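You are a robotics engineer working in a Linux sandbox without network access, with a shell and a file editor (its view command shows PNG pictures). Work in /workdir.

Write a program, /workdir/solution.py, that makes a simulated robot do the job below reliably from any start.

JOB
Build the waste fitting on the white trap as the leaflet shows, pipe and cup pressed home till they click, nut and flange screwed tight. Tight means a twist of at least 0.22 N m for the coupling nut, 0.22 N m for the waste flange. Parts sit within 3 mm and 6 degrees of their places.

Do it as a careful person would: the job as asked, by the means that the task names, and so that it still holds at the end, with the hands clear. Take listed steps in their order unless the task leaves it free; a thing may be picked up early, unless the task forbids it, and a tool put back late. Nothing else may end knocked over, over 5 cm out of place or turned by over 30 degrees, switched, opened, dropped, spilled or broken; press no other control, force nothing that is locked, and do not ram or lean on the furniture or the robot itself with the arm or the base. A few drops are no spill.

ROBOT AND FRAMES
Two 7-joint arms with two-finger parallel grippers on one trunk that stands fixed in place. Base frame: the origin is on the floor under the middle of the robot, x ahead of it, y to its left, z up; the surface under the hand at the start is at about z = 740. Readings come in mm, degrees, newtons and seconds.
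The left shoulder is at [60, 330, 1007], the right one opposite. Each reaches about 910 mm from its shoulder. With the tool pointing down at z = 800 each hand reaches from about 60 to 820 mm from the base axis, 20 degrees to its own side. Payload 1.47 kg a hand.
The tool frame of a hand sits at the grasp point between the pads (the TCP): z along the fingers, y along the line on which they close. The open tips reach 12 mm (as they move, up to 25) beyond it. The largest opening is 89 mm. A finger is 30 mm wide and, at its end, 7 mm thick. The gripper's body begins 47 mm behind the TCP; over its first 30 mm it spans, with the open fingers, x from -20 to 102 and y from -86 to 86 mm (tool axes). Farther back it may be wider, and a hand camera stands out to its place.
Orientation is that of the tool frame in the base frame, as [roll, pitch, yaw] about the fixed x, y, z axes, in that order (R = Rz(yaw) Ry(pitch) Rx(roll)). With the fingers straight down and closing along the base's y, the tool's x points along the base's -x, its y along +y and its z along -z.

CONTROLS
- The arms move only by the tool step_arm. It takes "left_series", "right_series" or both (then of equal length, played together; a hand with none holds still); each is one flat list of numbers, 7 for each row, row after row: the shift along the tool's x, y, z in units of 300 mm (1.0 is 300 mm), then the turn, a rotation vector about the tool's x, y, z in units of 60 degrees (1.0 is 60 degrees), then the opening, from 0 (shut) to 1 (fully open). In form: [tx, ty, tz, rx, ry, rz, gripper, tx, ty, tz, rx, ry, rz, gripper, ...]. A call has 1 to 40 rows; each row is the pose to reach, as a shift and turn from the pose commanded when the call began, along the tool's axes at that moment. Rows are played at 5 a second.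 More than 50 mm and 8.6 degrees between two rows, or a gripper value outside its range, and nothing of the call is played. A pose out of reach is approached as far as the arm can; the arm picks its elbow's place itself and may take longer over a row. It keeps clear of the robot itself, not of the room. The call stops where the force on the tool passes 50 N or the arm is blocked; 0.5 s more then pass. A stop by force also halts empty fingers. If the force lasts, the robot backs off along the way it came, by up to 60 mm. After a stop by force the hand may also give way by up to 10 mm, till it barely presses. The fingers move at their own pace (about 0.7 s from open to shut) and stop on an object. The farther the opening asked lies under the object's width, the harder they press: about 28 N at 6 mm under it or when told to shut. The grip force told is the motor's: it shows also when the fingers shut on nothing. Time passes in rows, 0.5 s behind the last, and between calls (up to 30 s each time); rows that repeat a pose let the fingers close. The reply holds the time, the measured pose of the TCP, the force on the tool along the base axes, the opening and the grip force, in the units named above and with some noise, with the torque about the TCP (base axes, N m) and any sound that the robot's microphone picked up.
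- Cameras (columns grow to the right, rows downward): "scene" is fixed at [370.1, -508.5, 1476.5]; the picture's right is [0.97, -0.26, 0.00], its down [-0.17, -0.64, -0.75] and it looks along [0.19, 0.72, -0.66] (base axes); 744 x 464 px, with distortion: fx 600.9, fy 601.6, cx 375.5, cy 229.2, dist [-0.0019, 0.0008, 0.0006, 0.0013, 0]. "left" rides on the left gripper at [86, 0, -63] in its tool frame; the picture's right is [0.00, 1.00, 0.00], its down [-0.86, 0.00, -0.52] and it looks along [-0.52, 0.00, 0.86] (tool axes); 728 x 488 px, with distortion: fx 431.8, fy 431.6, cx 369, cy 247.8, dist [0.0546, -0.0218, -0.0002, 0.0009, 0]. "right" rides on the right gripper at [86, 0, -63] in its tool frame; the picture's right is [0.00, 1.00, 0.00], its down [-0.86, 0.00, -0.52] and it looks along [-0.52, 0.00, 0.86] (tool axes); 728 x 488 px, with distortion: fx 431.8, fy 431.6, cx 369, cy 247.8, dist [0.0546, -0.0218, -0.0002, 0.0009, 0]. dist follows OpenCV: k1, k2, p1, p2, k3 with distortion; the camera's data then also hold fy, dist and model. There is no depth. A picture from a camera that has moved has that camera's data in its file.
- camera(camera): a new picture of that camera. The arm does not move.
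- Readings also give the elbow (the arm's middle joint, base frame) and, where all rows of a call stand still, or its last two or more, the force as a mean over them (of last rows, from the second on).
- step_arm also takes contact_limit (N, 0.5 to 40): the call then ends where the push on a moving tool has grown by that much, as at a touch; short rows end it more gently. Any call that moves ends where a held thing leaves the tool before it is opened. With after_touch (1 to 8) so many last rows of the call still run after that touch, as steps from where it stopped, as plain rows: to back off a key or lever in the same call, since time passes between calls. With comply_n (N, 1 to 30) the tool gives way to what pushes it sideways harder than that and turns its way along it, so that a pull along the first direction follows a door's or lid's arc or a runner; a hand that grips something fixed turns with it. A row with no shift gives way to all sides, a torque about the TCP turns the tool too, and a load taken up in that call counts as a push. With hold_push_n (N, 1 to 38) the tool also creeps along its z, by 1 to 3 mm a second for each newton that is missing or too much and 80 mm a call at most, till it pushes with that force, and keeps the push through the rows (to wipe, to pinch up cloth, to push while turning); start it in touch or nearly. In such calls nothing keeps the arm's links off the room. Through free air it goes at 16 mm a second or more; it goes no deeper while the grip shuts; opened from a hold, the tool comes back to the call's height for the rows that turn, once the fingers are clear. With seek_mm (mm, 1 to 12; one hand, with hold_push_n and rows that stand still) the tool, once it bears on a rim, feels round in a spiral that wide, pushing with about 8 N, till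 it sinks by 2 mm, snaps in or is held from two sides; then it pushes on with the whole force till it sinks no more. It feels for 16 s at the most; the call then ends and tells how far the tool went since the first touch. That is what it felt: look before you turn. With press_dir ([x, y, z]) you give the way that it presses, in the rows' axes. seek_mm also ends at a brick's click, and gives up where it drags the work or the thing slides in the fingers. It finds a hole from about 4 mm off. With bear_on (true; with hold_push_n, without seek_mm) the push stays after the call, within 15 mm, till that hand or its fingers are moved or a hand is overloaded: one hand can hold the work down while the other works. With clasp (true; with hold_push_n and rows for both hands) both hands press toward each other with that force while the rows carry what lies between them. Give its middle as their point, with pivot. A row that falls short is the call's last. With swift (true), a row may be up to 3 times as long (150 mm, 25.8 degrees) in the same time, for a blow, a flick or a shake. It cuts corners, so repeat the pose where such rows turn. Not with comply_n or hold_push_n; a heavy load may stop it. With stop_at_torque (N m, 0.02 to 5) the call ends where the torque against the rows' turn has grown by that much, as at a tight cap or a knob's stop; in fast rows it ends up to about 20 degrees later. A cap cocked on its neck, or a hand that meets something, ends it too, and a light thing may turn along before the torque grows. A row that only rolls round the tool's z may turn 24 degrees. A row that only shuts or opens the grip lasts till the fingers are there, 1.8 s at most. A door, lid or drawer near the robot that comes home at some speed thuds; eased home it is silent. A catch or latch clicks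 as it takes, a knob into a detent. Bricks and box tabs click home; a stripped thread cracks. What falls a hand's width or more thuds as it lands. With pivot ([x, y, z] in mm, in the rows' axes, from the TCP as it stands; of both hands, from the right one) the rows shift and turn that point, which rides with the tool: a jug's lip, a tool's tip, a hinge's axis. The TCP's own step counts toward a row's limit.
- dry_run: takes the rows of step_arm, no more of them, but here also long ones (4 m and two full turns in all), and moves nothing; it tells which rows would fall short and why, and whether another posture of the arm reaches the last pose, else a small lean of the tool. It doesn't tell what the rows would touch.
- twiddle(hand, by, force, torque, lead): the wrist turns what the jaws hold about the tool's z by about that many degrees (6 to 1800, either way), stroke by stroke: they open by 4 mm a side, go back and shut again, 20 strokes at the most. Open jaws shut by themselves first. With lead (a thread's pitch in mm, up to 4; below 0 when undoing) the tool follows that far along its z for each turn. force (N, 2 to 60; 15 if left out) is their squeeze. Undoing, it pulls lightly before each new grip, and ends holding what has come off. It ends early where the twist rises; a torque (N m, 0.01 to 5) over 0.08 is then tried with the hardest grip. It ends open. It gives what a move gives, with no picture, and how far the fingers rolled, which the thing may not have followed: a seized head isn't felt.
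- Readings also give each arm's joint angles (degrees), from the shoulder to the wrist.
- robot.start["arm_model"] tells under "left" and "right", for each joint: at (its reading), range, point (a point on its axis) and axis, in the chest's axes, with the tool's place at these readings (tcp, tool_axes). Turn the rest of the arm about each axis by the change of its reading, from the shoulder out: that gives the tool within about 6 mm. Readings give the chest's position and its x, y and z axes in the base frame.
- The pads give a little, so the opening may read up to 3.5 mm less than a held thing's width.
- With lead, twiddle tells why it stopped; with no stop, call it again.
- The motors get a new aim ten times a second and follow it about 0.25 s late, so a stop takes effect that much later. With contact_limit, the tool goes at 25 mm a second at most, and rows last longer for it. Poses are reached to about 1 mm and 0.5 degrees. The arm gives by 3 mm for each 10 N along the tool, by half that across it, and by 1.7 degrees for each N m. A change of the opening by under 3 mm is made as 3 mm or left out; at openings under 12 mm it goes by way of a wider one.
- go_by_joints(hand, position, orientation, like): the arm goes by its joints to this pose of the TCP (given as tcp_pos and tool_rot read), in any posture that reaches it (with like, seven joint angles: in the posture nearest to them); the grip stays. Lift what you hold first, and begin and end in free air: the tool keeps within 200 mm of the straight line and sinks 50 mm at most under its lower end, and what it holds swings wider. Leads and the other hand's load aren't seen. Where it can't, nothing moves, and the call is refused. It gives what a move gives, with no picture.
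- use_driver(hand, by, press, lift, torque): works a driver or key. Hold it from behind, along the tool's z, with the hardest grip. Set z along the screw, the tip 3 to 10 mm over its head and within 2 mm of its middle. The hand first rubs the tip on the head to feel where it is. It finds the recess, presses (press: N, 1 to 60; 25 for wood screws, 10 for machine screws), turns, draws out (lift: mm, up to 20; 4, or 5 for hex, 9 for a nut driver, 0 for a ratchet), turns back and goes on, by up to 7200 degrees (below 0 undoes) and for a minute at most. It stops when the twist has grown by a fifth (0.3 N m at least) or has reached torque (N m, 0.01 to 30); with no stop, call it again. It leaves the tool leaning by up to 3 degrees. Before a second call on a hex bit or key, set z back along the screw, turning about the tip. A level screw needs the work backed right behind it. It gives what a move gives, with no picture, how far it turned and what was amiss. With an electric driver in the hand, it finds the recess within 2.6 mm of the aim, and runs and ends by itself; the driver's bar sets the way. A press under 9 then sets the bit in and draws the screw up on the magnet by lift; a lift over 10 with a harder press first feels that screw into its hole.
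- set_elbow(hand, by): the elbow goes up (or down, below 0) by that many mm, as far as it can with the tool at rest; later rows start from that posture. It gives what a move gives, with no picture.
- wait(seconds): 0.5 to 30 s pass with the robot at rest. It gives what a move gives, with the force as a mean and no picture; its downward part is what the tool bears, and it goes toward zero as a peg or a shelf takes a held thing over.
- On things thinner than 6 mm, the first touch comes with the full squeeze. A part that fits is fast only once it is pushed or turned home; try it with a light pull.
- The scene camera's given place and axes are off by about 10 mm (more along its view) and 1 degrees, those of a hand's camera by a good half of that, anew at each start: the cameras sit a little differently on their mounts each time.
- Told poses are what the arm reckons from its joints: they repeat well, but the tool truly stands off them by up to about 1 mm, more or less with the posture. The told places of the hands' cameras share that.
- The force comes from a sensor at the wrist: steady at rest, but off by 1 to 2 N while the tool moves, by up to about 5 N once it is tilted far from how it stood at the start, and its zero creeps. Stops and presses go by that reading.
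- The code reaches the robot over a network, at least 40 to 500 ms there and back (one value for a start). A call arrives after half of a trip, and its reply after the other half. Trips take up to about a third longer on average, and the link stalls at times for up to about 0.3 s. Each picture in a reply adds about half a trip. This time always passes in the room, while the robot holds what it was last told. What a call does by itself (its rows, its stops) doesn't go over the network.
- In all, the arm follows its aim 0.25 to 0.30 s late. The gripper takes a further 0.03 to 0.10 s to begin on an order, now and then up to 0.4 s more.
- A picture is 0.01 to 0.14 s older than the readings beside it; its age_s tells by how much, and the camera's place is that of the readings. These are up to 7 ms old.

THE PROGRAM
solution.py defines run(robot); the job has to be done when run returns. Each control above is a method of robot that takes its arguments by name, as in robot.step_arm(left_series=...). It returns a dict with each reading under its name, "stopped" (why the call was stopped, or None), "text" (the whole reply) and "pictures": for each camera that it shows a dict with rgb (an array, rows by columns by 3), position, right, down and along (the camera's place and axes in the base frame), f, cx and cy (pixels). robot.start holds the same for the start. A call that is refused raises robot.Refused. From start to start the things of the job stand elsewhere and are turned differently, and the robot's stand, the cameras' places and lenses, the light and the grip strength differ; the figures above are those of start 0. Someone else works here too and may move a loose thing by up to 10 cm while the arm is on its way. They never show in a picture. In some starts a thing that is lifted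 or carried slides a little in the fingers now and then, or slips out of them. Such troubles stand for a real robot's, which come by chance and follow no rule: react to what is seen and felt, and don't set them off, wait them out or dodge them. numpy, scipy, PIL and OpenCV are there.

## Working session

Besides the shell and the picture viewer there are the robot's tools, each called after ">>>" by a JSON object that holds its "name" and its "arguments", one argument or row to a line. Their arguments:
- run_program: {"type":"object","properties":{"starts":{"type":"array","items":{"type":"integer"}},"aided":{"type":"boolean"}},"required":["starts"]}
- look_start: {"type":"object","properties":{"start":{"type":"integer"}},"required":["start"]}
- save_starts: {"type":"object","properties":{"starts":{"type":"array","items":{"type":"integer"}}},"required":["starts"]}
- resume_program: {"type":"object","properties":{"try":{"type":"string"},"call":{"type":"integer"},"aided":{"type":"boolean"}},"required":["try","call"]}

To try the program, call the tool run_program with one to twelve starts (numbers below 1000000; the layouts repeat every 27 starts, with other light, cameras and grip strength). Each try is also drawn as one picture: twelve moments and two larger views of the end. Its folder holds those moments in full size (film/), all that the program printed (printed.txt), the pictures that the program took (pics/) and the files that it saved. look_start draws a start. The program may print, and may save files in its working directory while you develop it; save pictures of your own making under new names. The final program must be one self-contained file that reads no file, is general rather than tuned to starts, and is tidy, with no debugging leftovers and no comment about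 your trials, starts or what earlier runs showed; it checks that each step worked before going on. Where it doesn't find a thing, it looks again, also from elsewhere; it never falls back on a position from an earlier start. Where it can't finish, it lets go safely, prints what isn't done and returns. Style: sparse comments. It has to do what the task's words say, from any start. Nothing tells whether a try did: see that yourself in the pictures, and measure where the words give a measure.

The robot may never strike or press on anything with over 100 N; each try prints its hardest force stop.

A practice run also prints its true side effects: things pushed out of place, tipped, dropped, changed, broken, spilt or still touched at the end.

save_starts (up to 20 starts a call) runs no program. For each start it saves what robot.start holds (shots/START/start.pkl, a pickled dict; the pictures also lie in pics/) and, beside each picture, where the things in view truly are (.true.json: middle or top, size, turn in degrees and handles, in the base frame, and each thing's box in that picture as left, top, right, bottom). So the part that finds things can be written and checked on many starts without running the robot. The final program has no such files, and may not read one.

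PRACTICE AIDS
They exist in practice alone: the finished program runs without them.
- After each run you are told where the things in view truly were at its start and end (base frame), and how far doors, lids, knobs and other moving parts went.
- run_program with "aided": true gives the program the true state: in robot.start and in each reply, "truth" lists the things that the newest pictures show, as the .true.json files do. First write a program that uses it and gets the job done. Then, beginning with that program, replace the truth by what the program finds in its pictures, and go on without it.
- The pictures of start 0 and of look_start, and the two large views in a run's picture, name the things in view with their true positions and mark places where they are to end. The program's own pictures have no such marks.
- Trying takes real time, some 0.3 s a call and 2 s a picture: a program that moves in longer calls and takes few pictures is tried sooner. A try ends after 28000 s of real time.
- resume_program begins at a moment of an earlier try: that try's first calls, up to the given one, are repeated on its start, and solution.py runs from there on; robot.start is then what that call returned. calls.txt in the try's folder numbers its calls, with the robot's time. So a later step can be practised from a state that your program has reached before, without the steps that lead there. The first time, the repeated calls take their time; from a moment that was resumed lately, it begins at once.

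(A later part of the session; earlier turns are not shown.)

```bash
cd /workdir && cat src/a_geom.py src/b_view.py
```

```text
"""Builds the waste fitting on the trap: pipe, seal, nut, cup, gasket, flange, plug."""
from collections import namedtuple
from itertools import islice, product

import cv2
import numpy as np
from scipy.optimize import linear_sum_assignment
from scipy.spatial.transform import Rotation

UP = np.array([0.0, 0.0, 1.0])
FINGERS_DOWN = np.diag([1.0, -1.0, -1.0])
FULL_OPENING = 88.8


class Trouble(Exception):
    """A step did not work."""


class Lost(Trouble):
    """A part is nowhere to be seen."""


# ---------------------------------------------------------------- geometry

def unit(v):
    return v / (np.linalg.norm(v, axis=-1, keepdims=True) + 1e-12)


def turn(vector):
    return Rotation.from_rotvec(vector, degrees=True).as_matrix()


def turn_of(matrix):
    return Rotation.from_matrix(matrix).as_rotvec(degrees=True)


def angle_between(a, b):
    return float(np.degrees(np.arccos(np.clip(a @ b, -1, 1))))


def swing(a, b):
    """The shortest rotation that takes direction a to direction b."""
    axis = np.cross(a, b)
    if np.linalg.norm(axis) < 1e-9:
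        axis = np.cross(a, [1.0, 0.3, 0.2])
    return turn(unit(axis) * angle_between(a, b))


def wrap(degrees):
    return (degrees + 180.0) % 360.0 - 180.0


def heading(degrees):
    return np.array([np.cos(np.radians(degrees)), np.sin(np.radians(degrees)), 0.0])


def bearing(v):
    return float(np.degrees(np.arctan2(v[1], v[0])))


def attitude(yaw, lean=0.0, roll=0.0):
    """Tool axes: the camera lies toward yaw, and lean swings the fingers that way."""
    return Rotation.from_euler("ZYX", [yaw, -lean, roll], degrees=True).as_matrix() @ FINGERS_DOWN


def attitude_of(axes):
    return Rotation.from_matrix(axes @ FINGERS_DOWN).as_euler("ZYX", degrees=True) * [1, -1, 1]


def tip_reach(opening):
    """How far the finger tips stand beyond the TCP at this opening."""
    return np.sqrt(55.0 ** 2 - (opening / 2 - 8.9) ** 2) - 30.0


def circle(radius, height, count, centre=(0.0, 0.0)):
    a = np.arange(count) * 2 * np.pi / count
    points = np.c_[centre[0] + radius * np.cos(a), centre[1] + radius * np.sin(a), np.full(count, height)]
    return points, np.c_[-np.sin(a), np.cos(a), np.zeros(count)]


class Shape:
    """A turned part. outline: (radius, height) polygon; rims: (radius, height, +1 if lighter outside
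    or -1 if darker, else 0); walls: (radius, from, to) whose sides show as straight edges."""

    def __init__(self, outline, rims, walls=()):
        self.outline = np.array(outline, float)
        self.radius, self.height = self.outline.max(0)
        self.walls = walls
        self.top = circle(self.outline[self.outline[:, 1] > self.height - 1.5, 0].mean(), self.height, 40)[0]
        rings = [circle(r, h, int(2.4 * r)) for r, h, _ in rims]
        self.points = np.vstack([p for p, _ in rings])
        self.tangents = np.vstack([t for _, t in rings])
        self.signs = np.concatenate([np.full(len(p), rim[2]) for (p, _), rim in zip(rings, rims)])
        grid = np.zeros((int(4 * self.height) + 18, int(4 * self.radius) + 10), np.uint8)
        cv2.fillPoly(grid, [np.round((self.outline + [0, 2]) * 4).astype(np.int32)], 1)
        self.filled = cv2.erode(grid, np.ones((3, 3), np.uint8), borderType=cv2.BORDER_REPLICATE) > 0
        air = np.ones((int(self.height) + 141, int(self.radius) + 71), np.uint8)
        cv2.fillPoly(air, [np.round(self.outline + [0, 70]).astype(np.int32)], 0)
        self.distances = cv2.distanceTransform(air, cv2.DIST_L2, 5)

    def gap(self, points):
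        """How near the points (own frame) come to the solid, up to 70 mm."""
        rows = np.clip(points[:, 2] + 70.5, 0, self.distances.shape[0] - 1).astype(int)
        columns = np.minimum(np.hypot(points[:, 0], points[:, 1]) + 0.5, self.distances.shape[1] - 1).astype(int)
        return float(self.distances[rows, columns].min())

    def edges(self, eye):
        points, tangents, signs = [self.points], [self.tangents], [self.signs]
        for radius, low, high in self.walls:
            spread = np.arccos(min(1.0, radius / (np.hypot(eye[0], eye[1]) + 1e-9)))
            heights = np.arange(low + 1.0, high - 0.9, 2.0)
            for a in np.arctan2(eye[1], eye[0]) + np.array([spread, -spread]) if spread > 0.4 else ():
                points.append(np.array([radius * np.cos(a), radius * np.sin(a), 0]) + heights[:, None] * UP)
                tangents.append(np.tile(UP, (len(heights), 1)))
                signs.append(np.zeros(len(heights)))
        return np.vstack(points), np.vstack(tangents), np.concatenate(signs)

    def hides(self, points, eye):
        """Which of the points (own frame) the solid hides from the eye."""
        rays = unit(eye - points)
        ball = np.hypot(self.radius, self.height / 2)
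        nearest = ((UP * self.height / 2 - points) * rays).sum(1)
        steps = np.maximum(nearest - ball, 0.9)[:, None] + np.arange(0, 2 * ball, 0.9)
        x, y, z = (points[:, k, None] + rays[:, k, None] * steps for k in range(3))
        rows = np.clip(4 * z + 8.5, 0, self.filled.shape[0] - 1).astype(int)
        columns = np.minimum(4 * np.sqrt(x * x + y * y) + 0.5, self.filled.shape[1] - 1).astype(int)
        return self.filled[rows, columns].any(1)


class TrapShape(Shape):
    """The trap on its plate; its outlet points along its own x."""
    MOUTH = 92.5

    def __init__(self):
        super().__init__([(0, 5), (36, 5), (36, 54), (31, 54), (30, 65), (19.6, 72), (19.6, self.MOUTH),
                          (17.4, self.MOUTH), (16, 60), (0, 60)], [(17.4, self.MOUTH, 1), (19.6, self.MOUTH, -1)])
        parts = [(self.points, self.tangents, self.signs)]
        along = np.linspace(-0.92, 0.92, 24)[:, None]
        for a in (1, -1):
            parts.append(([55 * a, 0, 5] + along * [0, 70, 0], np.tile([0, 1, 0], (24, 1)), np.zeros(24)))
            parts.append(([0, 70 * a, 5] + along * [55, 0, 0], np.tile([1, 0, 0], (24, 1)), np.zeros(24)))
            parts += [(*circle(4.9, 7.3, 12, (44 * a, 59 * b)), np.full(12, -1)) for b in (1, -1)]
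        self.points, self.tangents, self.signs = (np.concatenate(column) for column in zip(*parts))


def ring(inner, outer, height):
    corners = [(inner, 0), (outer, 0), (outer, height), (inner, height)]
    return Shape(corners, [(r, h, 0) for r, h in corners])


TRAP = TrapShape()
SHAPES = {
    "pipe": Shape([(13.8, 0), (16, 0), (16, 72), (13.8, 72)],
                  [(16, 0, 0), (16, 72, 0), (16.1, 63.1, 0), (16.1, 65.4, 0), (13.8, 0, 0), (13.8, 72, 0)],
                  [(16, 0, 72)]),
    "seal": ring(17.0, 19.8, 8.1),
    "nut": Shape([(20.3, 0), (25, 0), (25, 22.1), (16.6, 22.1), (16.6, 18), (20.3, 18)],
                 [(25, 22.1, 0), (16.6, 22.1, 0), (25, 0, 0), (20.3, 0, 0), (16.6, 18, 0)], [(25, 0, 22)]),
    "cup": Shape([(15.6, 0), (20.4, 0), (20.4, 15.5), (23, 15.5), (23, 36.5), (28, 36.5), (28, 40.1), (23, 40.1),
                  (23, 45.1), (20.2, 45.1), (20.2, 20), (12, 20), (12, 17), (15.6, 17)],
                 [(20.2, 45.1, 0), (23, 45.1, 0), (28, 40.1, 0), (28, 36.5, 0), (20.4, 0, 0), (15.6, 0, 0)],
                 [(20.4, 0, 15), (23, 16, 36)]),
    "gasket": ring(24.2, 28.0, 9.0),
    "flange": Shape([(16, 0), (19.5, 0), (19.5, 20), (29.6, 20), (29.6, 28.1), (17.4, 28.1), (16, 26)],
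                    [(29.6, 28.1, 0), (17.4, 28.1, 0), (29.6, 20, 0), (16, 0, 0), (19.5, 0, 0)], [(19.5, 0, 20)]),
    "plug": Shape([(0, 0), (15, 0), (15, 20), (20, 20), (20, 27.8), (12, 30), (0, 31)],
                  [(19.9, 27.8, 0), (20, 20, 0), (15, 0, 0)], [(15, 0, 20)]),
}


class Thing:
    """A shape at a pose: the middle of its foot, and its axes."""

    def __init__(self, shape, foot, axes=np.eye(3)):
        self.shape, self.foot, self.axes = shape, np.array(foot, float), axes

    @property
    def axis(self):
        return self.axes[:, 2]

    @property
    def middle(self):
        return self.at(self.shape.height / 2)

    @property
    def lowest(self):
        return self.foot[2] + (self.shape.outline @ [-np.hypot(*self.axis[:2]), self.axis[2]]).min()

    @property
    def upended(self):
        return self.axis[2] < -0.8

    @property
    def lying(self):
        return abs(self.axis[2]) <= 0.8

    def at(self, height):
        return self.foot + height * self.axis

    def own(self, points):
        return (points - self.foot) @ self.axes

    def world(self, points):
        return points @ self.axes.T + self.foot

    def moved(self, shift, rotation=np.eye(3)):
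        """Turned about its middle and shifted."""
        return Thing(self.shape, self.middle + shift + rotation @ (self.foot - self.middle), rotation @ self.axes)

    def put_on(self, spot):
        """Resting on the spot's level, with its middle over the spot."""
        return self.moved(spot - [*self.middle[:2], self.lowest])

    def into(self, place, axes):
        return Thing(self.shape, (self.foot - place) @ axes, axes.T @ self.axes)

    def out_of(self, place, axes):
        return Thing(self.shape, place + axes @ self.foot, axes @ self.axes)


# ---------------------------------------------------------------- pictures

class View:
    """One picture with its camera; mount is the camera's offset from its told place (mm, degrees)."""

    def __init__(self, picture, mount=np.zeros(6), hand=None):
        self.image = cv2.GaussianBlur(np.asarray(picture["rgb"], np.float32), (0, 0), 0.7)
        self.size = np.array(self.image.shape[1::-1])
        self.focal = np.array([picture["f"], picture.get("fy", picture["f"])], float)
        self.centre = np.array([picture["cx"], picture["cy"]], float)
        self.dist = np.array(picture.get("dist", np.zeros(5)), float)
        u, _, v = np.linalg.svd(np.array([picture["right"], picture["down"], picture["along"]], float).T)
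        self.told = np.array(picture["position"], float), u @ v
        self.hand, self.palette = hand, None
        self.remount(mount)
        dx, dy = (cv2.Sobel(self.image, cv2.CV_32F, *order) / 8 for order in ((1, 0), (0, 1)))
        self.tensor = np.dstack([(dx * dx).sum(2), 2 * (dx * dy).sum(2), (dy * dy).sum(2)])
        self.noise = float(np.sqrt(np.median(self.tensor[..., 0]))) + 0.3

    def remount(self, mount):
        place, axes = self.told
        self.eye, self.axes = place + axes @ mount[:3], axes @ turn(mount[3:])
        return self

    def pixels(self, points):
        q = (points - self.eye) @ self.axes
        depth = np.maximum(q[..., 2], 1.0)
        x, y = np.clip(q[..., 0] / depth, -1.4, 1.4), np.clip(q[..., 1] / depth, -1.4, 1.4)
        k1, k2, p1, p2, k3 = self.dist
        r = x * x + y * y
        gain = 1 + r * (k1 + r * (k2 + r * k3))
        bent = np.stack([x * gain + 2 * p1 * x * y + p2 * (r + 2 * x * x),
                         y * gain + 2 * p2 * x * y + p1 * (r + 2 * y * y)], -1)
        return bent * self.focal + self.centre

    def on_level(self, pixels, z):
        """Where the rays through these pixels meet the level z."""
        flat = (np.asarray(pixels, float).reshape(-1, 1, 2) - self.centre) / self.focal
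        rays = np.c_[cv2.undistortPoints(flat, np.eye(3), self.dist)[:, 0], np.ones(len(flat))] @ self.axes.T
        return self.eye + rays * ((z - self.eye[2]) / np.minimum(rays[:, 2], -0.05))[:, None]

    def shows(self, points, others=()):
        """Which points are inside the picture and behind neither the fingers nor the other things."""
        pixels = self.pixels(points)
        shown = ((pixels > 4) & (pixels < self.size - 5)).all(1)
        for other in others:
            shown &= ~other.shape.hides(other.own(points), other.own(self.eye))
        if self.hand is not None:
            place, axes, opening = self.hand
            start, end = (points - place) @ axes, (self.eye - place) @ axes
            for side in (1, -1):
                box = np.array([[-16.5, side * (opening / 2 + 0.3), -60],
                                [16.5, side * (opening / 2 + 15), tip_reach(opening) + 1.5]])
                cuts = (box[:, None] - start) / (end - start + 1e-9)
                shown &= np.maximum(cuts.min(0).max(1), 0) > cuts.max(0).min(1)
        return shown

    def colours(self, pixels):
        pixels = np.asarray(pixels, np.float32)
        rows = pixels.reshape(len(pixels), -1, 2)
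        found = cv2.remap(self.image, rows, None, cv2.INTER_LINEAR, borderMode=cv2.BORDER_REPLICATE)
        return found.reshape(pixels.shape[:-1] + (3,))

    def outline(self, thing, others=()):
        """The thing's edge points that show, in its own frame, with their tangents and signs."""
        eye = thing.own(self.eye)
        points, tangents, signs = thing.shape.edges(eye)
        shown = ~thing.shape.hides(points, eye) & self.shows(thing.world(points), others)
        return points[shown], tangents[shown], signs[shown]

    def normals(self, thing, points, tangents):
        pixels = self.pixels(thing.world(points))
        along = unit(self.pixels(thing.world(points + 0.1 * tangents)) - pixels)
        return pixels, along[:, ::-1] * [-1, 1]

    def nearest_edges(self, pixels, normals, signs, reach):
        """For each pixel: how far along its normal the likeliest edge lies, and how clear that is (0 to 1)."""
        steps = np.arange(-reach - 1, reach + 1.01, 0.5)
        line = pixels[:, None] + normals[:, None] * steps[:, None]
        aside = (normals[:, ::-1] * [1.3, -1.3])[:, None]
        profile = (self.colours(line) + self.colours(line + aside) + self.colours(line - aside)) / 3
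        change = profile[:, 2:] - profile[:, :-2]
        slope = np.linalg.norm(change, axis=2) * (change.sum(2) * signs[:, None] >= 0)
        before, here, after = slope[:, :-2], slope[:, 1:-1], slope[:, 2:]
        merit = np.sqrt(here) * ((here >= before) & (here > after)) * np.exp(-(steps[2:-2] / reach) ** 2)
        best = np.arange(len(pixels)), merit.argmax(1)
        bend = np.minimum(before[best] - 2 * here[best] + after[best], -1e-6)
        offset = steps[2:-2][best[1]] + np.clip(0.25 * (before[best] - after[best]) / bend, -0.5, 0.5)
        return offset, np.clip(here[best] / self.noise / 3 - 0.5, 0, 1) * (merit[best] > 0)

    def slide(self, thing, shifts, others=()):
        """Tries the thing at these shifts; gives it where its outline fits best, and the fit (0 to 1)."""
        points, tangents, _ = self.outline(thing, others)
        if len(points) < 25:
            return thing, 0.0
        every = max(1, len(points) // 110)
        points, tangents = points[::every], tangents[::every]
        nx, ny = self.normals(thing, points, tangents)[1].T
        at = np.clip(self.pixels(thing.world(points) + shifts[:, None]) + 0.5, 0, self.size - 1).astype(int)
        tensor = self.tensor[at[..., 1], at[..., 0]]
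        across = tensor[..., 0] * nx * nx + tensor[..., 1] * nx * ny + tensor[..., 2] * ny * ny
        total = tensor[..., 0] + tensor[..., 2]
        fits = ((2 * across - total) / (total + (4 * self.noise) ** 2)).mean(1)
        return thing.moved(shifts[fits.argmax()]), float(fits.max())

    def fit(self, thing, slack, basis=np.eye(3), others=(), reaches=(4, 3, 2, 2)):
        """Draws the thing onto the picture's edges. slack: how far it may shift (mm) and turn (degrees)
        along and about the basis. Gives it with the share of its outline that was found."""
        slack, total = np.asarray(slack, float), np.zeros(6)
        support = 0.0
        for reach in reaches:
            points, tangents, signs = self.outline(thing, others)
            if len(points) < 25:
                return thing, 0.0
            pixels, normals = self.normals(thing, points, tangents)
            offset, clear = self.nearest_edges(pixels, normals, signs, reach)
            world = thing.world(points)
            pull = np.stack([((self.pixels(world + 0.1 * e) - pixels) * normals).sum(1) * 10 for e in np.eye(3)], 1)
            rates = np.c_[pull @ basis, np.radians(np.cross(world - thing.middle, pull)) @ basis] * slack
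            step = np.zeros(6)
            for _ in range(5):
                weight = 0.3 * clear / (1 + ((offset - rates @ step) / (0.3 * reach)) ** 2)
                step = np.linalg.solve(rates.T * weight @ rates + np.eye(6), rates.T @ (weight * offset) - total)
            total += step
            thing = thing.moved(basis @ (step * slack)[:3], turn(basis @ (step * slack)[3:]))
            support = float(np.mean(clear * np.exp(-((offset - rates @ step) / 1.2) ** 2)))
        return thing, support

    def locate(self, thing):
        """Fits a thing whose place is known only as well as the camera's."""
        gaze = unit(thing.middle - self.eye)
        shifts = lattice(1.5, 24, 24, basis=swing(UP, gaze))
        rough = best_first(self.slide(thing.moved(farther * gaze), shifts) for farther in range(-20, 21, 4))
        return best_first(self.fit(guess, [10, 10, 10, 1, 1, 3], reaches=(6, 5, 4, 3, 2, 2))
                          for guess, _ in rough[:3])[0]


def best_first(fits):
    return sorted(fits, key=lambda fit: -fit[1])


def lattice(step, *spans, basis=np.eye(3)):
    """Shifts on a grid, up to the spans either way along the basis."""
    lines = [np.arange(-(span // step), span // step + 1) * step for span in spans]
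    return np.stack(np.meshgrid(*lines), -1).reshape(-1, len(spans)) @ basis[:, :len(spans)].T


def calibrate(views, trap):
    """Finds a hand camera's mount and the trap's pose from several views of the trap."""
    def placed(x):
        return trap.moved(x[6:9], turn(UP * x[9]))

    def match(view, seen, reach):
        points, tangents, signs = view.outline(seen)
        pixels, normals = view.normals(seen, points, tangents)
        offset, clear = view.nearest_edges(pixels, normals, signs, reach)
        good = clear > 0.4
        return view, points[good], (pixels + normals * offset[:, None])[good], normals[good]

    def misfit(x):
        return np.concatenate([((view.remount(x[:6]).pixels(placed(x).world(points)) - pixels) * normals).sum(1)
                               for view, points, pixels, normals in matches])

    def refined(x, spreads):
        prior = np.diag(np.array([6, 6, 6, 0.5, 0.5, 0.5, 50, 50, 1, 20]) ** -2.0)
        for spread in spreads:
            errors = misfit(x)
            rates = np.stack([(misfit(x + 0.01 * e) - errors) * 100 for e in np.eye(10)], 1)
            weighted = rates.T * (0.1 / (1 + (errors / spread) ** 2))
            x = x - np.linalg.solve(weighted @ rates + prior, weighted @ errors + prior @ x)
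        return x

    found = [view.remount(np.zeros(6)).locate(trap) for view in views]
    matches = [match(view, seen, 2) for view, (seen, support) in zip(views, found) if support > 0.35]
    if len(matches) < 3:
        raise Trouble("the trap does not show clearly")
    x = refined(np.zeros(10), (50, 10, 3, 1))
    for reach in (3, 2):
        matches = [match(view.remount(x[:6]), placed(x), reach) for view in views]
        x = refined(x, (1, 0.7))
    if np.median(np.abs(misfit(x))) > 0.9:
        raise Trouble("the views of the trap disagree")
    return x[:6], placed(x)
```

```bash
cd /workdir && cat src/c_bench.py; cat tmp/x_log.py
```

```text
# ---------------------------------------------------------------- the bench

OUTLET = Shape([(0, 20), (17, 20), (17, 44), (24, 44), (24, 64), (17, 64), (17, 112), (0, 112)], [(17, 112, 0)])
SIDE_TILT = {"pipe": 90, "seal": 90, "nut": 90, "cup": 78, "gasket": 90, "flange": 63, "plug": 76}
RINGS = "seal", "gasket"
LEAFLET_SLOPE, LEAFLET_WIDTH = 1.55, 410


def resting(name, spot, tilt=0.0, toward=0.0):
    return Thing(SHAPES[name], spot, turn(heading(toward + 90) * tilt)).put_on(spot)


class Palette:
    """Sorts a view's pixels into table, blue plate, red and things."""

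    def __init__(self, view):
        smooth = np.log(cv2.GaussianBlur(view.image, (0, 0), 0.9) + 4)
        tint = smooth[..., [0, 2]] - smooth[..., 1:2]
        green = tint[::4, ::4][tint[::4, ::4].sum(2) < -0.2]
        table = np.median(green, 0) if len(green) > 100 else np.array([-0.22, -0.15])
        away = np.linalg.norm(tint - table, axis=2) / np.linalg.norm(table)
        light = np.exp(smooth[..., 1])
        bare = (away < 0.3).astype(np.float32)
        total, weight = (cv2.blur(layer, (121, 121)) for layer in (bare * light, bare))
        self.light = light / ((total + 1e-3 * np.median(light)) / (weight + 1e-3))
        self.red = tint[..., 0] - table[0] > 0.65
        self.blue = (tint[..., 1] - tint[..., 0]) - (table[1] - table[0]) > 0.11
        self.blue &= tint[..., 1] - table[1] > 0.2
        self.things = ((away > 0.58) | (self.light < 0.42)) & ~self.blue
        lit = cv2.findNonZero(cv2.erode(bare * (light > 0.5 * np.median(light)), np.ones((7, 7), np.uint8)))
        hull = np.zeros(light.shape, np.uint8)
        self.table = (hull if lit is None else cv2.fillConvexPoly(hull, cv2.convexHull(lit), 1)) > 0

    @staticmethod
    def read(layer, view, points):
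        at = np.clip(view.pixels(points) + 0.5, 0, view.size - 1).astype(int)
        return layer[at[..., 1], at[..., 0]]


def palette(view):
    if view.palette is None:
        view.palette = Palette(view)
    return view.palette


def patches(view, layer, z, others=(), cell=2.5):
    """The connected patches of a pixel layer, each as its points on the level z, largest first."""
    corners = view.on_level([[0, 0], [view.size[0], 0], [0, view.size[1]], view.size], z)[:, :2]
    low, high = np.maximum(corners.min(0), [160, -750]), np.minimum(corners.max(0), [1000, 750])
    if (high - low).min() < 4 * cell:
        return []
    x, y = np.meshgrid(np.arange(low[0], high[0], cell), np.arange(low[1], high[1], cell))
    points = np.dstack([x, y, np.full_like(x, z)])
    marked = Palette.read(layer, view, points)
    marked[marked] = view.shows(points[marked])
    for other in others:
        behind = np.zeros_like(marked)
        behind[marked] = other.shape.hides(other.own(points[marked]), other.own(view.eye))
        marked &= cv2.dilate(behind.astype(np.uint8), np.ones((5, 5), np.uint8)) == 0
    count, labels = cv2.connectedComponents(cv2.dilate(marked.astype(np.uint8), np.ones((2, 2), np.uint8)))
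    sizes = np.bincount(labels[marked], minlength=count) * cell ** 2
    return [points[marked & (labels == k)] for k in np.argsort(-sizes) if k and sizes[k] > 130]


def clusters(spots):
    """The middles of the groups that the spots form, the largest first."""
    while spots:
        group = max(([other for other in spots if np.linalg.norm(other - spot) < 20] for spot in spots), key=len)
        middle = np.mean(group, 0)
        spots = [spot for spot in spots if np.linalg.norm(spot - middle) > 30]
        yield middle


def band_shows(view, pipe):
    """Whether the pipe's black band is at the end where this pose has it."""
    def shade(height):
        points = circle(16.2, height, 36)[0]
        points = pipe.world(points[(points * unit(pipe.own(view.eye) - points) * [1, 1, 0]).sum(1) > 4])
        points = points[view.shows(points)]
        return np.median(view.colours(view.pixels(points))[:, 1]) if len(points) > 2 else np.nan

    here, there = (min(shade(h + d) for d in (-1, 0, 1)) / shade(beside) for h, beside in ((64.2, 58), (7.8, 14)))
    return here < 0.75 if np.isnan(there) else there > 0.88 if np.isnan(here) else here < there - 0.1


def colour_suits(view, name, thing, points):
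    """Whether the picture has this part's colour at the points."""
    colours = palette(view)
    red = Palette.read(colours.red, view, points).mean()
    light = np.percentile(Palette.read(colours.light, view, points), [40, 85])
    if name == "seal":
        return red > 0.35
    if name == "gasket":
        return red < 0.2 and light[0] < 0.62
    if name == "pipe" and not band_shows(view, thing):
        return False
    return red < 0.2 and light[1] > (0.95 if name in ("pipe", "nut") else 0.55)


def likeness(view, name, thing, others=()):
    """How well the colours in and around the thing's silhouette suit this part (0 to 1)."""
    span = int(np.hypot(thing.shape.radius, thing.shape.height / 2)) + 12
    gaze = unit(thing.middle - view.eye)
    side = 2 * (span // 2) + 1
    points = thing.middle + 45 * gaze + lattice(2, span, span, basis=swing(UP, gaze)) * (
        1 + 45 / np.linalg.norm(thing.middle - view.eye))
    covered = thing.shape.hides(thing.own(points), thing.own(view.eye)).reshape(side, side).astype(np.uint8)
    near, far = (cv2.dilate(covered, np.ones((k, k), np.uint8)).ravel() > 0 for k in (3, 7))
    shown = view.shows(points - 45 * unit(points - view.eye), others)
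    inside, around = points[(covered.ravel() > 0) & shown], points[far & ~near & shown]
    least = 0.2 if np.linalg.norm(thing.middle - view.hand[0]) < 110 else 0.45
    if len(inside) < least * covered.sum() or len(around) < 10 or not colour_suits(view, name, thing, inside):
        return 0.0
    filled, spilled = (Palette.read(palette(view).things, view, where).mean() for where in (inside, around))
    mirrors_table = name in ("flange", "plug") and thing.axis[2] < 0.8
    return min(1.0, filled / (0.3 if mirrors_table else 0.7)) * (1 - 0.8 * spilled)


class Bench:
    """What is known of the table, the trap, the leaflet and the parts."""

    def __init__(self):
        self.table = 740.0
        self.trap = None
        self.leaflet = None
        self.loose = {}
        self.last_seen = {}
        self.built = {}

    def fixed(self):
        outlet = Thing(OUTLET, self.trap.at(45), swing(UP, self.trap.axes[:, 0]))
        return [self.trap, outlet, *self.built.values()]

    def all_but(self, but):
        return self.fixed() + [thing for name, thing in self.loose.items() if name != but]

    def covers(self, thing):
        """How many percent of the thing's outline lie under the trap's outlet."""
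        ahead, aside, z = self.trap.own(thing.world(thing.shape.points)).T
        return 100 * np.mean((0 < ahead) & (ahead < OUTLET.height + 1) & (np.abs(aside) < 18) & (z < 35))

    def find_trap(self, views):
        found = [(None, 0.0)]
        for view in views:
            blue = patches(view, palette(view).blue, self.table + 5)
            for first in blue[:2]:
                plate = np.vstack([p for p in blue if np.linalg.norm(p.mean(0) - first.mean(0)) < 130])
                (x, y), (wide, long), tilt = cv2.minAreaRect(plate[:, :2].astype(np.float32))
                if min(wide, long) > 85 and 120 < max(wide, long) < 175:
                    tries = [Thing(TRAP, [x, y, self.table], turn(UP * (tilt + d))) for d in (0, 90)]
                    trap = best_first(view.slide(t, lattice(1.5, 24, 24)) for t in tries)[0][0]
                    found.append(view.fit(trap, [10, 10, 5, 0.01, 0.01, 5], reaches=(5, 4, 3, 2)))
        trap, support = best_first(found)[0]
        if support < 0.4:
            return False
        ends = trap.world(np.array([[[s * d, 0, 50] for d in (75, 85, 95)] for s in (1, -1)]))
        ahead, behind = (sum((2 * Palette.read(palette(view).things, view, end[view.shows(end)]) - 1).sum()
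                             for view in views) for end in ends)
        self.trap = trap.moved([0, 0, self.table - trap.foot[2]], turn(UP * 180 * (behind > ahead)))
        return True

    def find_leaflet(self, views):
        """Finds the line along which the leaflet's stand meets the table."""
        front = []
        for view in views:
            for patch in patches(view, palette(view).things, self.table, self.fixed()):
                if len(patch) > 900 and patch[:, 0].mean() > self.trap.foot[0] + 130:
                    patch = patch[np.argsort(patch[:, 0])]
                    front.append(patch[np.unique(patch[:, 1], return_index=True)[1]])
        if not front:
            return False
        front = np.vstack(front)
        lines = [(np.abs((front - point) @ heading(a)) < 5, a) for a in range(-30, 31) for point in front[::15]]
        on_line, toward = max(lines, key=lambda line: line[0].sum())
        axes = turn(UP * toward)
        ahead, aside, _ = (front[on_line] @ axes).T
        ends = np.percentile(aside, [1, 99])
        self.leaflet = axes, np.median(ahead) - 2, ends + np.array([-1, 1]) * max(8, LEAFLET_WIDTH - np.ptp(ends))
        return True

    def from_leaflet(self, points):
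        axes, front, (right, left) = self.leaflet
        ahead, aside, z = (points @ axes).T
        over = (z - self.table - LEAFLET_SLOPE * (ahead - front)) / np.hypot(1, LEAFLET_SLOPE)
        return np.maximum(over, np.maximum(right - aside, aside - left))

    def ground(self, point):
        on_plate = (np.abs(self.trap.own(point))[:2] < [55, 70]).all()
        return np.r_[point[:2], self.table + 5 * on_plate]

    def room(self, points, but=None):
        """How near the points come to anything that stands on the table."""
        things, from_trap = self.all_but(but), np.abs(self.trap.own(points))
        return min(*(thing.shape.gap(thing.own(points)) for thing in things), self.from_leaflet(points).min(),
                   *((from_trap - box).max(1).min() for box in ([55, 70, 5], [12, 53, 32])))

    def is_free(self, spot, name):
        """Whether the part can be laid there, clear also of where the others were last seen."""
        others = [middle for other, middle in self.last_seen.items() if other != name and other not in self.built]
        return self.room(spot[None] + 10 * UP, name) >= 66 and all(np.linalg.norm(m - spot) > 80 for m in others)

    def hidden(self, view, thing):
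        return view.shows(thing.world(thing.shape.points), self.fixed()).mean() < 0.7

    def sight(self, view, name, guess, span, others=(), propped=False):
        """Fits a part that rests near the guess, or if propped may lean on something; gives it with a score."""
        scale = np.linalg.norm(guess.middle - view.eye) / view.focal[0]
        shifts = lattice(max(1.0, 2 * scale, span / 12), span, span)
        thing, rough = view.slide(guess, shifts, others)
        support = 0.0
        if rough > 0.18:
            thing, support = view.fit(thing.put_on(self.ground(thing.middle)),
                                      [5, 5, 0.4, 0.4, 0.4, 10 if guess.lying else 0.01], others=others,
                                      reaches=(5, 4, 3, 2, 2) if guess.lying or scale < 0.5 else (3, 2, 2))
        if propped and support < (0.78 if name in RINGS else 0.55):
            leaning = [guess.moved(4 * UP, turn(UP * spin) @ turn(heading(toward) * 12))
                       for toward in range(0, 360, 45) for spin in ((-12, 0, 12) if guess.lying else (0,))]
            rough = best_first(view.slide(pose, shifts, others) for pose in [guess, *leaning])
            fits = [view.fit(pose, [5, 5, 3, 6, 6, 8], others=others, reaches=(7, 6, 5, 4, 3, 2, 2))
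                    for pose, _ in rough[:4]]
            thing, support = best_first([(thing, support), *fits])[0]
        return thing, support * likeness(view, name, thing, others) if support > 0.25 else 0.0

    def either_way(self, view, name, thing, propped=False):
        """The better sighting of the part: as it lies, or end for end."""
        tilt = angle_between(thing.axis, UP)
        reverse = resting(name, self.ground(thing.middle), tilt if thing.lying else 180 - tilt, bearing(-thing.axis))
        guesses = [thing] if name in RINGS else [thing, reverse]
        return best_first(self.sight(view, name, guess, 12, self.fixed(), propped) for guess in guesses)[0]

    def perched(self, views, name, top, span):
        """The part as it lies askew near that top, with a score: its fit in the worse of the two views."""
        upright, others = Thing(SHAPES[name], top - 6 * UP), self.all_but(name)
        tilts = [(0, 0), *product((15, 30, 45, 70), range(0, 360, 20 if name in RINGS else 30))]
        if name not in RINGS:
            tilts += [(180, 0), *product((100, 130, 160), range(0, 360, 30))]
        found = [(None, 0.0)]
        for view, second in views, views[::-1]:
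            gaze = unit(upright.middle - view.eye)
            shifts = np.vstack([lattice(1, span, span, basis=swing(UP, gaze)) + ahead * gaze for ahead in (-14, 0, 14)])
            rough = best_first(view.slide(upright.moved(0, turn(heading(toward) * tilt)), shifts, others)
                               for tilt, toward in tilts)
            for guess, _ in rough[:12]:
                thing = view.fit(guess, [5, 5, 8, 8, 8, 8], others=others, reaches=(8, 7, 6, 5, 4, 3, 2, 2))[0]
                thing = second.slide(thing, np.arange(-16, 17)[:, None] * unit(thing.middle - view.eye), others)[0]
                fits = [each.fit(thing, [1, 1, 1, 1, 1, 1], others=others)[1] for each in views]
                sunk = len(view.outline(thing, others)[0]) < 0.6 * len(view.outline(thing)[0])
                if not sunk and colour_suits(view, name, thing, thing.world(thing.shape.top)):
                    found.append((thing, min(fits)))
        return best_first(found)[0]

    def seeds(self, view, known):
        """The spots where the view shows something other than the known things."""
        found, layers = [], palette(view).table & [palette(view).things, palette(view).red]
        for patch in (patch for layer in layers for patch in patches(view, layer, self.table + 15, known)):
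            if self.leaflet:
                patch = patch[self.from_leaflet(patch - 15 * UP) > 6]
            while 20 < len(patch) < 1500:
                middle = (patch.min(0) + patch.max(0)) / 2
                if np.ptp(patch, axis=0).max() > 95:
                    middle = patch[np.linalg.norm(patch - patch[0], axis=1) < 55].mean(0)
                if all(np.hypot(*(middle - spot)[:2]) > 6 for spot in found):
                    found.append(self.ground(middle))
                rest = patch[np.linalg.norm(patch - middle, axis=1) > 44]
                patch = rest if len(rest) < len(patch) else rest[:0]
        return found

    def strays(self, views):
        """The spots where the views show something unknown right beside a known thing."""
        return [seed for view in views for seed in self.seeds(view, self.all_but(None))
                if self.room(seed[None] + 15 * UP) < 30
                and all(np.hypot(*(seed - thing.middle)[:2]) > thing.shape.radius for thing in self.loose.values())]

    def sightings(self, view, name, spot, upset):
        """The fits of the part near the spot, with their scores; an upset part is tried in all poses."""
        poses, others = [(0, 0)] * (upset or name != "pipe"), self.fixed()
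        if upset and name not in RINGS:
            poses.append((180, 0))
        if upset or name == "pipe":
            poses += [(SIDE_TILT[name], toward) for toward in range(0, 360, 15)]
        rough = best_first(view.slide(resting(name, spot, *pose), lattice(2, 12, 12) if pose[0] % 180
                                      else lattice(1.5, 18, 18), others) for pose in poses)
        fits = [self.sight(view, name, guess, 3, others) for guess, fit in rough[:4] if fit > 0.15]
        return fits + [self.either_way(view, name, thing)
                       for thing, score in best_first(fits)[:1] if thing.lying and score > 0.25]

    def update(self, views, upset=()):
        """Finds the loose parts anew in these views; those out of view stay where they were last seen."""
        names = [name for name in SHAPES if name not in self.built]
        found = [(score, name, thing) for view in views for seed in self.seeds(view, self.fixed()) for name in names
                 for thing, score in self.sightings(view, name, seed, name in upset) if score > 0.25]
        for name, thing in self.loose.items():
            if not any(view.shows(thing.world(thing.shape.points), self.fixed()).mean() > 0.9 for view in views):
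                found.append((0.55, name, thing))
        spots = []
        for score, name, thing in sorted(found, key=lambda sighting: -sighting[0]):
            near = [best for middle, best in spots if np.linalg.norm((middle - thing.middle)[:2]) < 26]
            if near:
                near[0].setdefault(name, (score, thing))
            else:
                spots.append((thing.middle, {name: (score, thing)}))
        scores = np.array([[best.get(name, [0])[0] for name in names] for _, best in spots]).reshape(-1, len(names))
        self.loose = {names[k]: spots[spot][1][names[k]][1]
                      for spot, k in zip(*linear_sum_assignment(-scores ** 2)) if scores[spot, k] > 0.4}
        self.last_seen.update((name, thing.middle) for name, thing in self.loose.items())


# ---- dev logging
np.set_printoptions(precision=1, suppress=True, linewidth=200)
STATE = {'name': None, 'truth': {}, 'clock': 0}
import builtins
LOGF = open('log.txt', 'w')
def log(*a): builtins.print('%4d' % STATE['clock'], *a, file=LOGF, flush=True)
def print(*a): log('!!', *a); builtins.print('%d' % STATE['clock'], *a)
_note = Hand.note
def _loud(self, reply):
    STATE['clock'] = reply['clock']
    extra = [l for l in reply['text'].split('\n') if not l.startswith(('left_', 'right_', 'chest', 'clock', 'left joints', 'right joints')) and 'as much as was asked' not in l and 'stops so far' not in l]
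    if extra and reply['clock'] > 0: log('  >>', [e.split('; the commanded')[0][:200] for e in extra])
    return _note(self, reply)
Hand.note = _loud
def _look(self):
    reply = self.robot.camera(camera=self.side)
    STATE['truth'] = {t['name'].split()[-1]: t for t in reply.get('truth') or []}
    return View(reply['pictures'][self.side], self.mount, (self.place, self.axes, self.opening))
Hand.look = _look
def vs_truth(thing):
    t = STATE['truth'].get(STATE['name'])
    return '' if t is None or thing is None else 'err %s tilt %.0f/%s' % (thing.middle - t['centre'], angle_between(thing.axis, UP), t['tilt'])
def wrapm(cls, fn, before=None, after=None):
    old = getattr(cls, fn)
    def new(self, *a, **k):
        if before: before(self, *a, **k)
        r = old(self, *a, **k)
        if after: after(self, r, *a, **k)
        return r
    setattr(cls, fn, new)
_fit = View.fit
def _fit2(self, *a, **k):
    r = _fit(self, *a, **k); STATE.setdefault('sup', []).append(round(r[1], 2)); return r
View.fit = _fit2
def tell(h): return '%s %s %s w%.1f F%s' % (h.side[0], h.place, attitude_of(h.axes).round(), h.opening, h.force)
wrapm(Job, 'fit', lambda j, n: (STATE.update(name=n), log('==', n)))
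wrapm(Job, 'calibrate', after=lambda j, r, h: log('calib', h.side, h.mount, h.trap.foot))
wrapm(Bench, 'update', after=lambda b, r, *a: log('loose', ' '.join('%s(%d,%d%s)' % (n, *t.middle[:2], '' if t.axis[2] > .8 else ',t%.0f b%.0f' % (angle_between(t.axis, UP), bearing(t.axis))) for n, t in b.loose.items())))
wrapm(Job, 'take', lambda j, n, g: log('take', g.hand.side, g.place, attitude_of(g.axes).round(), 'effort %.0f' % g.effort))
wrapm(Job, 'check_load', lambda j, h: STATE.update(was=h.held), lambda j, r, h: log('  load', h.held.middle - STATE['was'].middle, 'turn %.1f' % angle_between(h.held.axis, STATE['was'].axis), STATE['sup'][-2:], 'w', h.opening, vs_truth(h.load)))
wrapm(Job, 'on_stack', after=lambda j, r, h, n: log('  stack', r and r.foot - h.trap.foot, STATE['sup'][-1], vs_truth(r)))
wrapm(Job, 'let_go', lambda j, h, n: log('  let go', tell(h), h.held and h.load.foot - h.trap.foot))
wrapm(Job, 'lay_down', lambda j, h, n, *a, **k: log('lay down'))
wrapm(Hand, 'push', after=lambda h, r, f, *a, **k: f > 2 and log('  push', f, k or '', 'tips', h.tips - h.trap.foot, 'w', h.opening, h.force))
wrapm(Hand, 'repose', lambda h, *a: STATE['clock'] > 10 and log('  repose', h.joints.round()))

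import pickle
def _dump(j, n):
    T = lambda t: t and (t.foot, t.axes)
    pickle.dump(dict(mount=[h.mount for h in j.hands], traps=[T(h.trap) for h in j.hands], trap=T(j.bench.trap), table=j.bench.table, leaflet=j.bench.leaflet,
                     loose={k: T(t) for k, t in j.bench.loose.items()}, built={k: T(t) for k, t in j.bench.built.items()}, active=j.hands.index(j.active)), open('state_%s.pkl' % n, 'wb'))
    log('state', n, 'after call', STATE['calls'])
wrapm(Job, 'complete', _dump)
def restore(robot, path):
    d = pickle.load(open(path, 'rb')); j = Job(robot)
    for h, m, t in zip(j.hands, d['mount'], d['traps']): h.mount, h.trap = m, Thing(TRAP, *t)
    j.bench.trap, j.bench.table, j.bench.leaflet = Thing(TRAP, *d['trap']), d['table'], d['leaflet']
    j.bench.loose = {k: Thing(SHAPES[k], *t) for k, t in d['loose'].items()}
    j.bench.built = {k: Thing(SHAPES[k], *t) for k, t in d['built'].items()}
    j.active = j.hands[d['active']]
    return j
STATE['calls'] = 0
def _count(*a, **k): STATE['calls'] += 1
wrapm(Hand, 'look', _count)
wrapm(Hand, 'note', lambda h, r: r is not h.robot.start and _count())
wrapm(Hand, 'gauge', after=lambda h, r, w: log('  gauge', w, '->', h.opening, 'asked %.1f' % h.asked))
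def _jaws_after(h, r, w):
    if w == 0 and h.level(h.tips) < 70: log('  shut w', h.opening, 'low corner %.1f' % h.level(h.place + lowest_tip(h.axes, h.opening) * UP), h.force)
wrapm(Hand, 'jaws', after=_jaws_after)
def _shift_after(h, r, by, *a, **k):
    if k.get('contact_limit') == 2: log('  touch', r, 'low corner %.1f' % h.level(h.place + lowest_tip(h.axes, h.opening) * UP), h.force)
wrapm(Hand, 'shift', after=_shift_after)
wrapm(Bench, 'perched', after=lambda b, r, *a: r[1] > 0.35 and log('  perched %.2f' % r[1], r[0].middle - b.trap.foot, vs_truth(r[0])))
wrapm(Bench, 'sight', after=lambda b, r, *a: STATE.update(sc=STATE.get('sc', [])[-3:] + [round(float(r[1]), 2)]))
wrapm(Job, 'confirm', lambda j, n: STATE.update(was=j.bench.loose[n]), lambda j, r, n: log('  confirm', r, 'turned %.0f' % angle_between(STATE['was'].axis, j.bench.loose[n].axis), STATE['sc'][-2:], vs_truth(j.bench.loose[n])))
wrapm(Job, 'hand_over', lambda j, h, n: log('hand over'))
wrapm(Job, 'nudge', lambda j, n: log('nudge'))
```

```bash
cd /workdir && cat tmp/x_held.py tmp/x4.py tmp/x_resume2.py; cat tmp/summ.py; ls runs | tail -20; sed -n 320,350p runs/102_start265/calls.txt | cut -c1-260
```

```text
def run(robot):
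    name = STATE['name'] = NAMES[0]
    j = restore(robot, '/workdir/runs/%s/state_%s.pkl' % (RUN, name))
    thing = j.bench.loose.pop(name)
    hand = j.active = j.hands[ACTIVE]
    hand.taken = attitude(-15, 9); hand.asked = 0
    hand.held = hand.last_held = thing.into(np.array([648.9, -116.9, 767.1]), hand.taken)
    j.bench.loose[name] = thing
    _fetch = j.fetch
    j.fetch = lambda n: (j.holder and j.bench.loose.pop(n, None), _fetch(n))[1]
    builtins.print(j.complete(name))
RUN, NAMES, ACTIVE, NEAR = '098_start255', ['seal'], 0, [700, 40, 800]

def run(robot):
    j = restore(robot, '/workdir/runs/%s/state_%s.pkl' % (RUN, NAMES[0]))
    name = NAMES[0]; STATE['name'] = name
    j.active = j.hands[ACTIVE]
    j.bench.loose.pop(name, None); j.upset.add(name)
    try:
        j.search(name, np.array(NEAR))
    except Trouble as t:
        print('search', t); return
    for name in NAMES:
        if not j.complete(name): break
    builtins.print(list(j.bench.built))
"""summ.py RUNPREFIX : anomalies in the logs"""
import sys,glob,re
for d in sorted(glob.glob('/workdir/runs/%s_*'%sys.argv[1]),key=lambda d:int(d.split('start')[1])):
    name=None; out=[]; last={}
    for l in open(d+'/log.txt'):
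        t=l[:4].strip(); b=l[5:].rstrip()
        if b.startswith('=='): name=b[3:]
        if 'seek' in b: out.append(f'{t} {name} seek')
        if b.startswith('lay down'): out.append(f'{t} {name} lay')
        if b.startswith('  >>') and not re.search(r"heard: snap'\]|fingers rolled: 10\d\d.*rose to the torque|left the tool|push on the tool|contact",b): out.append(f'{t} {name} {b[5:150]}')
        m=re.match(r'  push (\d+)',b)
        if m: last[name]=max(last.get(name,0),int(m[1]))
        if b.startswith('  stack [') :
            v=[float(x) for x in b[9:].split(']')[0].split()]; last[name+'z']=v[2]
        if b.startswith('  load') and name:
            m=re.search(r'turn ([\d.]+) \[([\d.]+), ([\d.]+)\]',b)
            if m and (float(m[1])>5 or max(float(m[2]),float(m[3]))<0.5): out.append(f'{t} {name} {b[2:90]}')
    print(d.split('/')[-1],' '.join('%s %sN %s'%(n[:2],last.get(n,''),last.get(n+'z')) for n in 'pipe seal nut cup gasket flange plug'.split()))
    for o in out: print('     ',o)
098_start255
098_start256
099_start249
100_start255
101_start255
102_start257
102_start258
102_start259
102_start260
102_start261
102_start262
102_start263
102_start264
102_start265
102_start266
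102_start267
102_start268
103_start249
104_start249
105_start249
320 576.2 s step_arm
321 576.3 s camera
322 582.0 s step_arm
323 582.1 s camera
324 585.0 s step_arm
325 589.5 s step_arm
326 594.7 s step_arm
327 594.8 s camera
328 597.5 s step_arm
329 597.6 s camera
330 598.6 s step_arm
331 599.4 s step_arm
332 601.0 s step_arm
333 602.6 s step_arm
334 604.0 s step_arm
335 604.1 s camera
336 606.8 s step_arm
337 608.3 s step_arm
338 610.7 s step_arm
339 611.9 s step_arm
340 614.4 s step_arm
341 615.6 s step_arm
342 618.2 s step_arm
343 619.4 s step_arm
344 621.9 s step_arm
345 623.1 s step_arm
346 625.6 s step_arm
347 626.8 s step_arm
348 627.8 s step_arm
349 628.8 s step_arm
350 629.8 s step_arm
```

```bash
cd /workdir && awk '$1>=540 && $1<=680' runs/102_start265/log.txt | cut -c1-260; ls runs/102_start265
```

```text
 551   shut w 58.8 low corner 11.4 [-0.6  0.5  2.8]
 553   load [ 0.1  0.1 -0.1] turn 0.0 [0.65, 0.65] w 58.5 err [0.2 0.7 0.2] tilt 0/0
 555   >> ['heard: thud', 'stopped in row 5 (left hand): the held thing left the tool']
 555 !! flange: it slipped out of the fingers
 565   stack None 0.22 
 576 loose flange(458,22,t62 b-136) plug(325,-77)
 582   confirm True turned 1 [0.63, 0.0] err [0.7 0.7 0.3] tilt 61/61
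 582 == flange
 582 take right [448.2  12.8 773.9] [44. 45.  0.] effort 136
 602   shut w 57.5 low corner 8.3 [-0.2 -1.3  1.7]
 604   load [0.2 0.3 0.9] turn 0.2 [0.6, 0.58] w 57.5 err [ 0.6 -0.1  0.2] tilt 61/61
 606   repose [ 143.  -35.  -72.  118.  107.  -47. -120.]
 606 !! flange: it found no way there; nothing moved
 608 lay down
 610   repose [ 144.  -36.  -70.  112.  110.  -52. -126.]
 610 !! flange: it found no way there; nothing moved
 610 == flange
 611   repose [ 144.  -36.  -70.  112.  110.  -52. -126.]
 611 !! flange: it found no way there; nothing moved
 611 lay down
 614   repose [ 144.  -36.  -70.  112.  110.  -52. -126.]
 614 !! flange: it found no way there; nothing moved
 614 == flange
 615   repose [ 144.  -36.  -70.  112.  110.  -52. -126.]
 615 !! flange: it found no way there; nothing moved
 615 lay down
 618   repose [ 144.  -36.  -70.  112.  110.  -52. -126.]
 618 !! flange: it found no way there; nothing moved
 618 == flange
 619   repose [ 144.  -36.  -70.  112.  110.  -52. -126.]
 619 !! flange: it found no way there; nothing moved
 619 lay down
 621   repose [ 144.  -36.  -70.  112.  110.  -52. -126.]
 621 !! flange: it found no way there; nothing moved
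 621 == flange
 623   repose [ 144.  -36.  -70.  112.  110.  -52. -126.]
 623 !! flange: it found no way there; nothing moved
 623 lay down
 625   repose [ 144.  -36.  -70.  112.  110.  -52. -126.]
 625 !! flange: it found no way there; nothing moved
 625 == flange
 626   repose [ 144.  -36.  -70.  112.  110.  -52. -126.]
 626 !! flange: it found no way there; nothing moved
 626 lay down
 627   repose [ 144.  -36.  -70.  112.  110.  -52. -126.]
 627 !! letting go: it found no way there; nothing moved
 627 lay down
 628   repose [ 144.  -36.  -70.  112.  110.  -52. -126.]
 628 !! letting go: it found no way there; nothing moved
 628 lay down
 629   repose [ 144.  -36.  -70.  112.  110.  -52. -126.]
 629 !! letting go: it found no way there; nothing moved
 629 !! not fitted: flange, plug
calls.txt
film
film.png
log.txt
pics
printed.txt
solution.py
state_cup.pkl
state_flange.pkl
state_gasket.pkl
state_nut.pkl
state_pipe.pkl
state_seal.pkl
```

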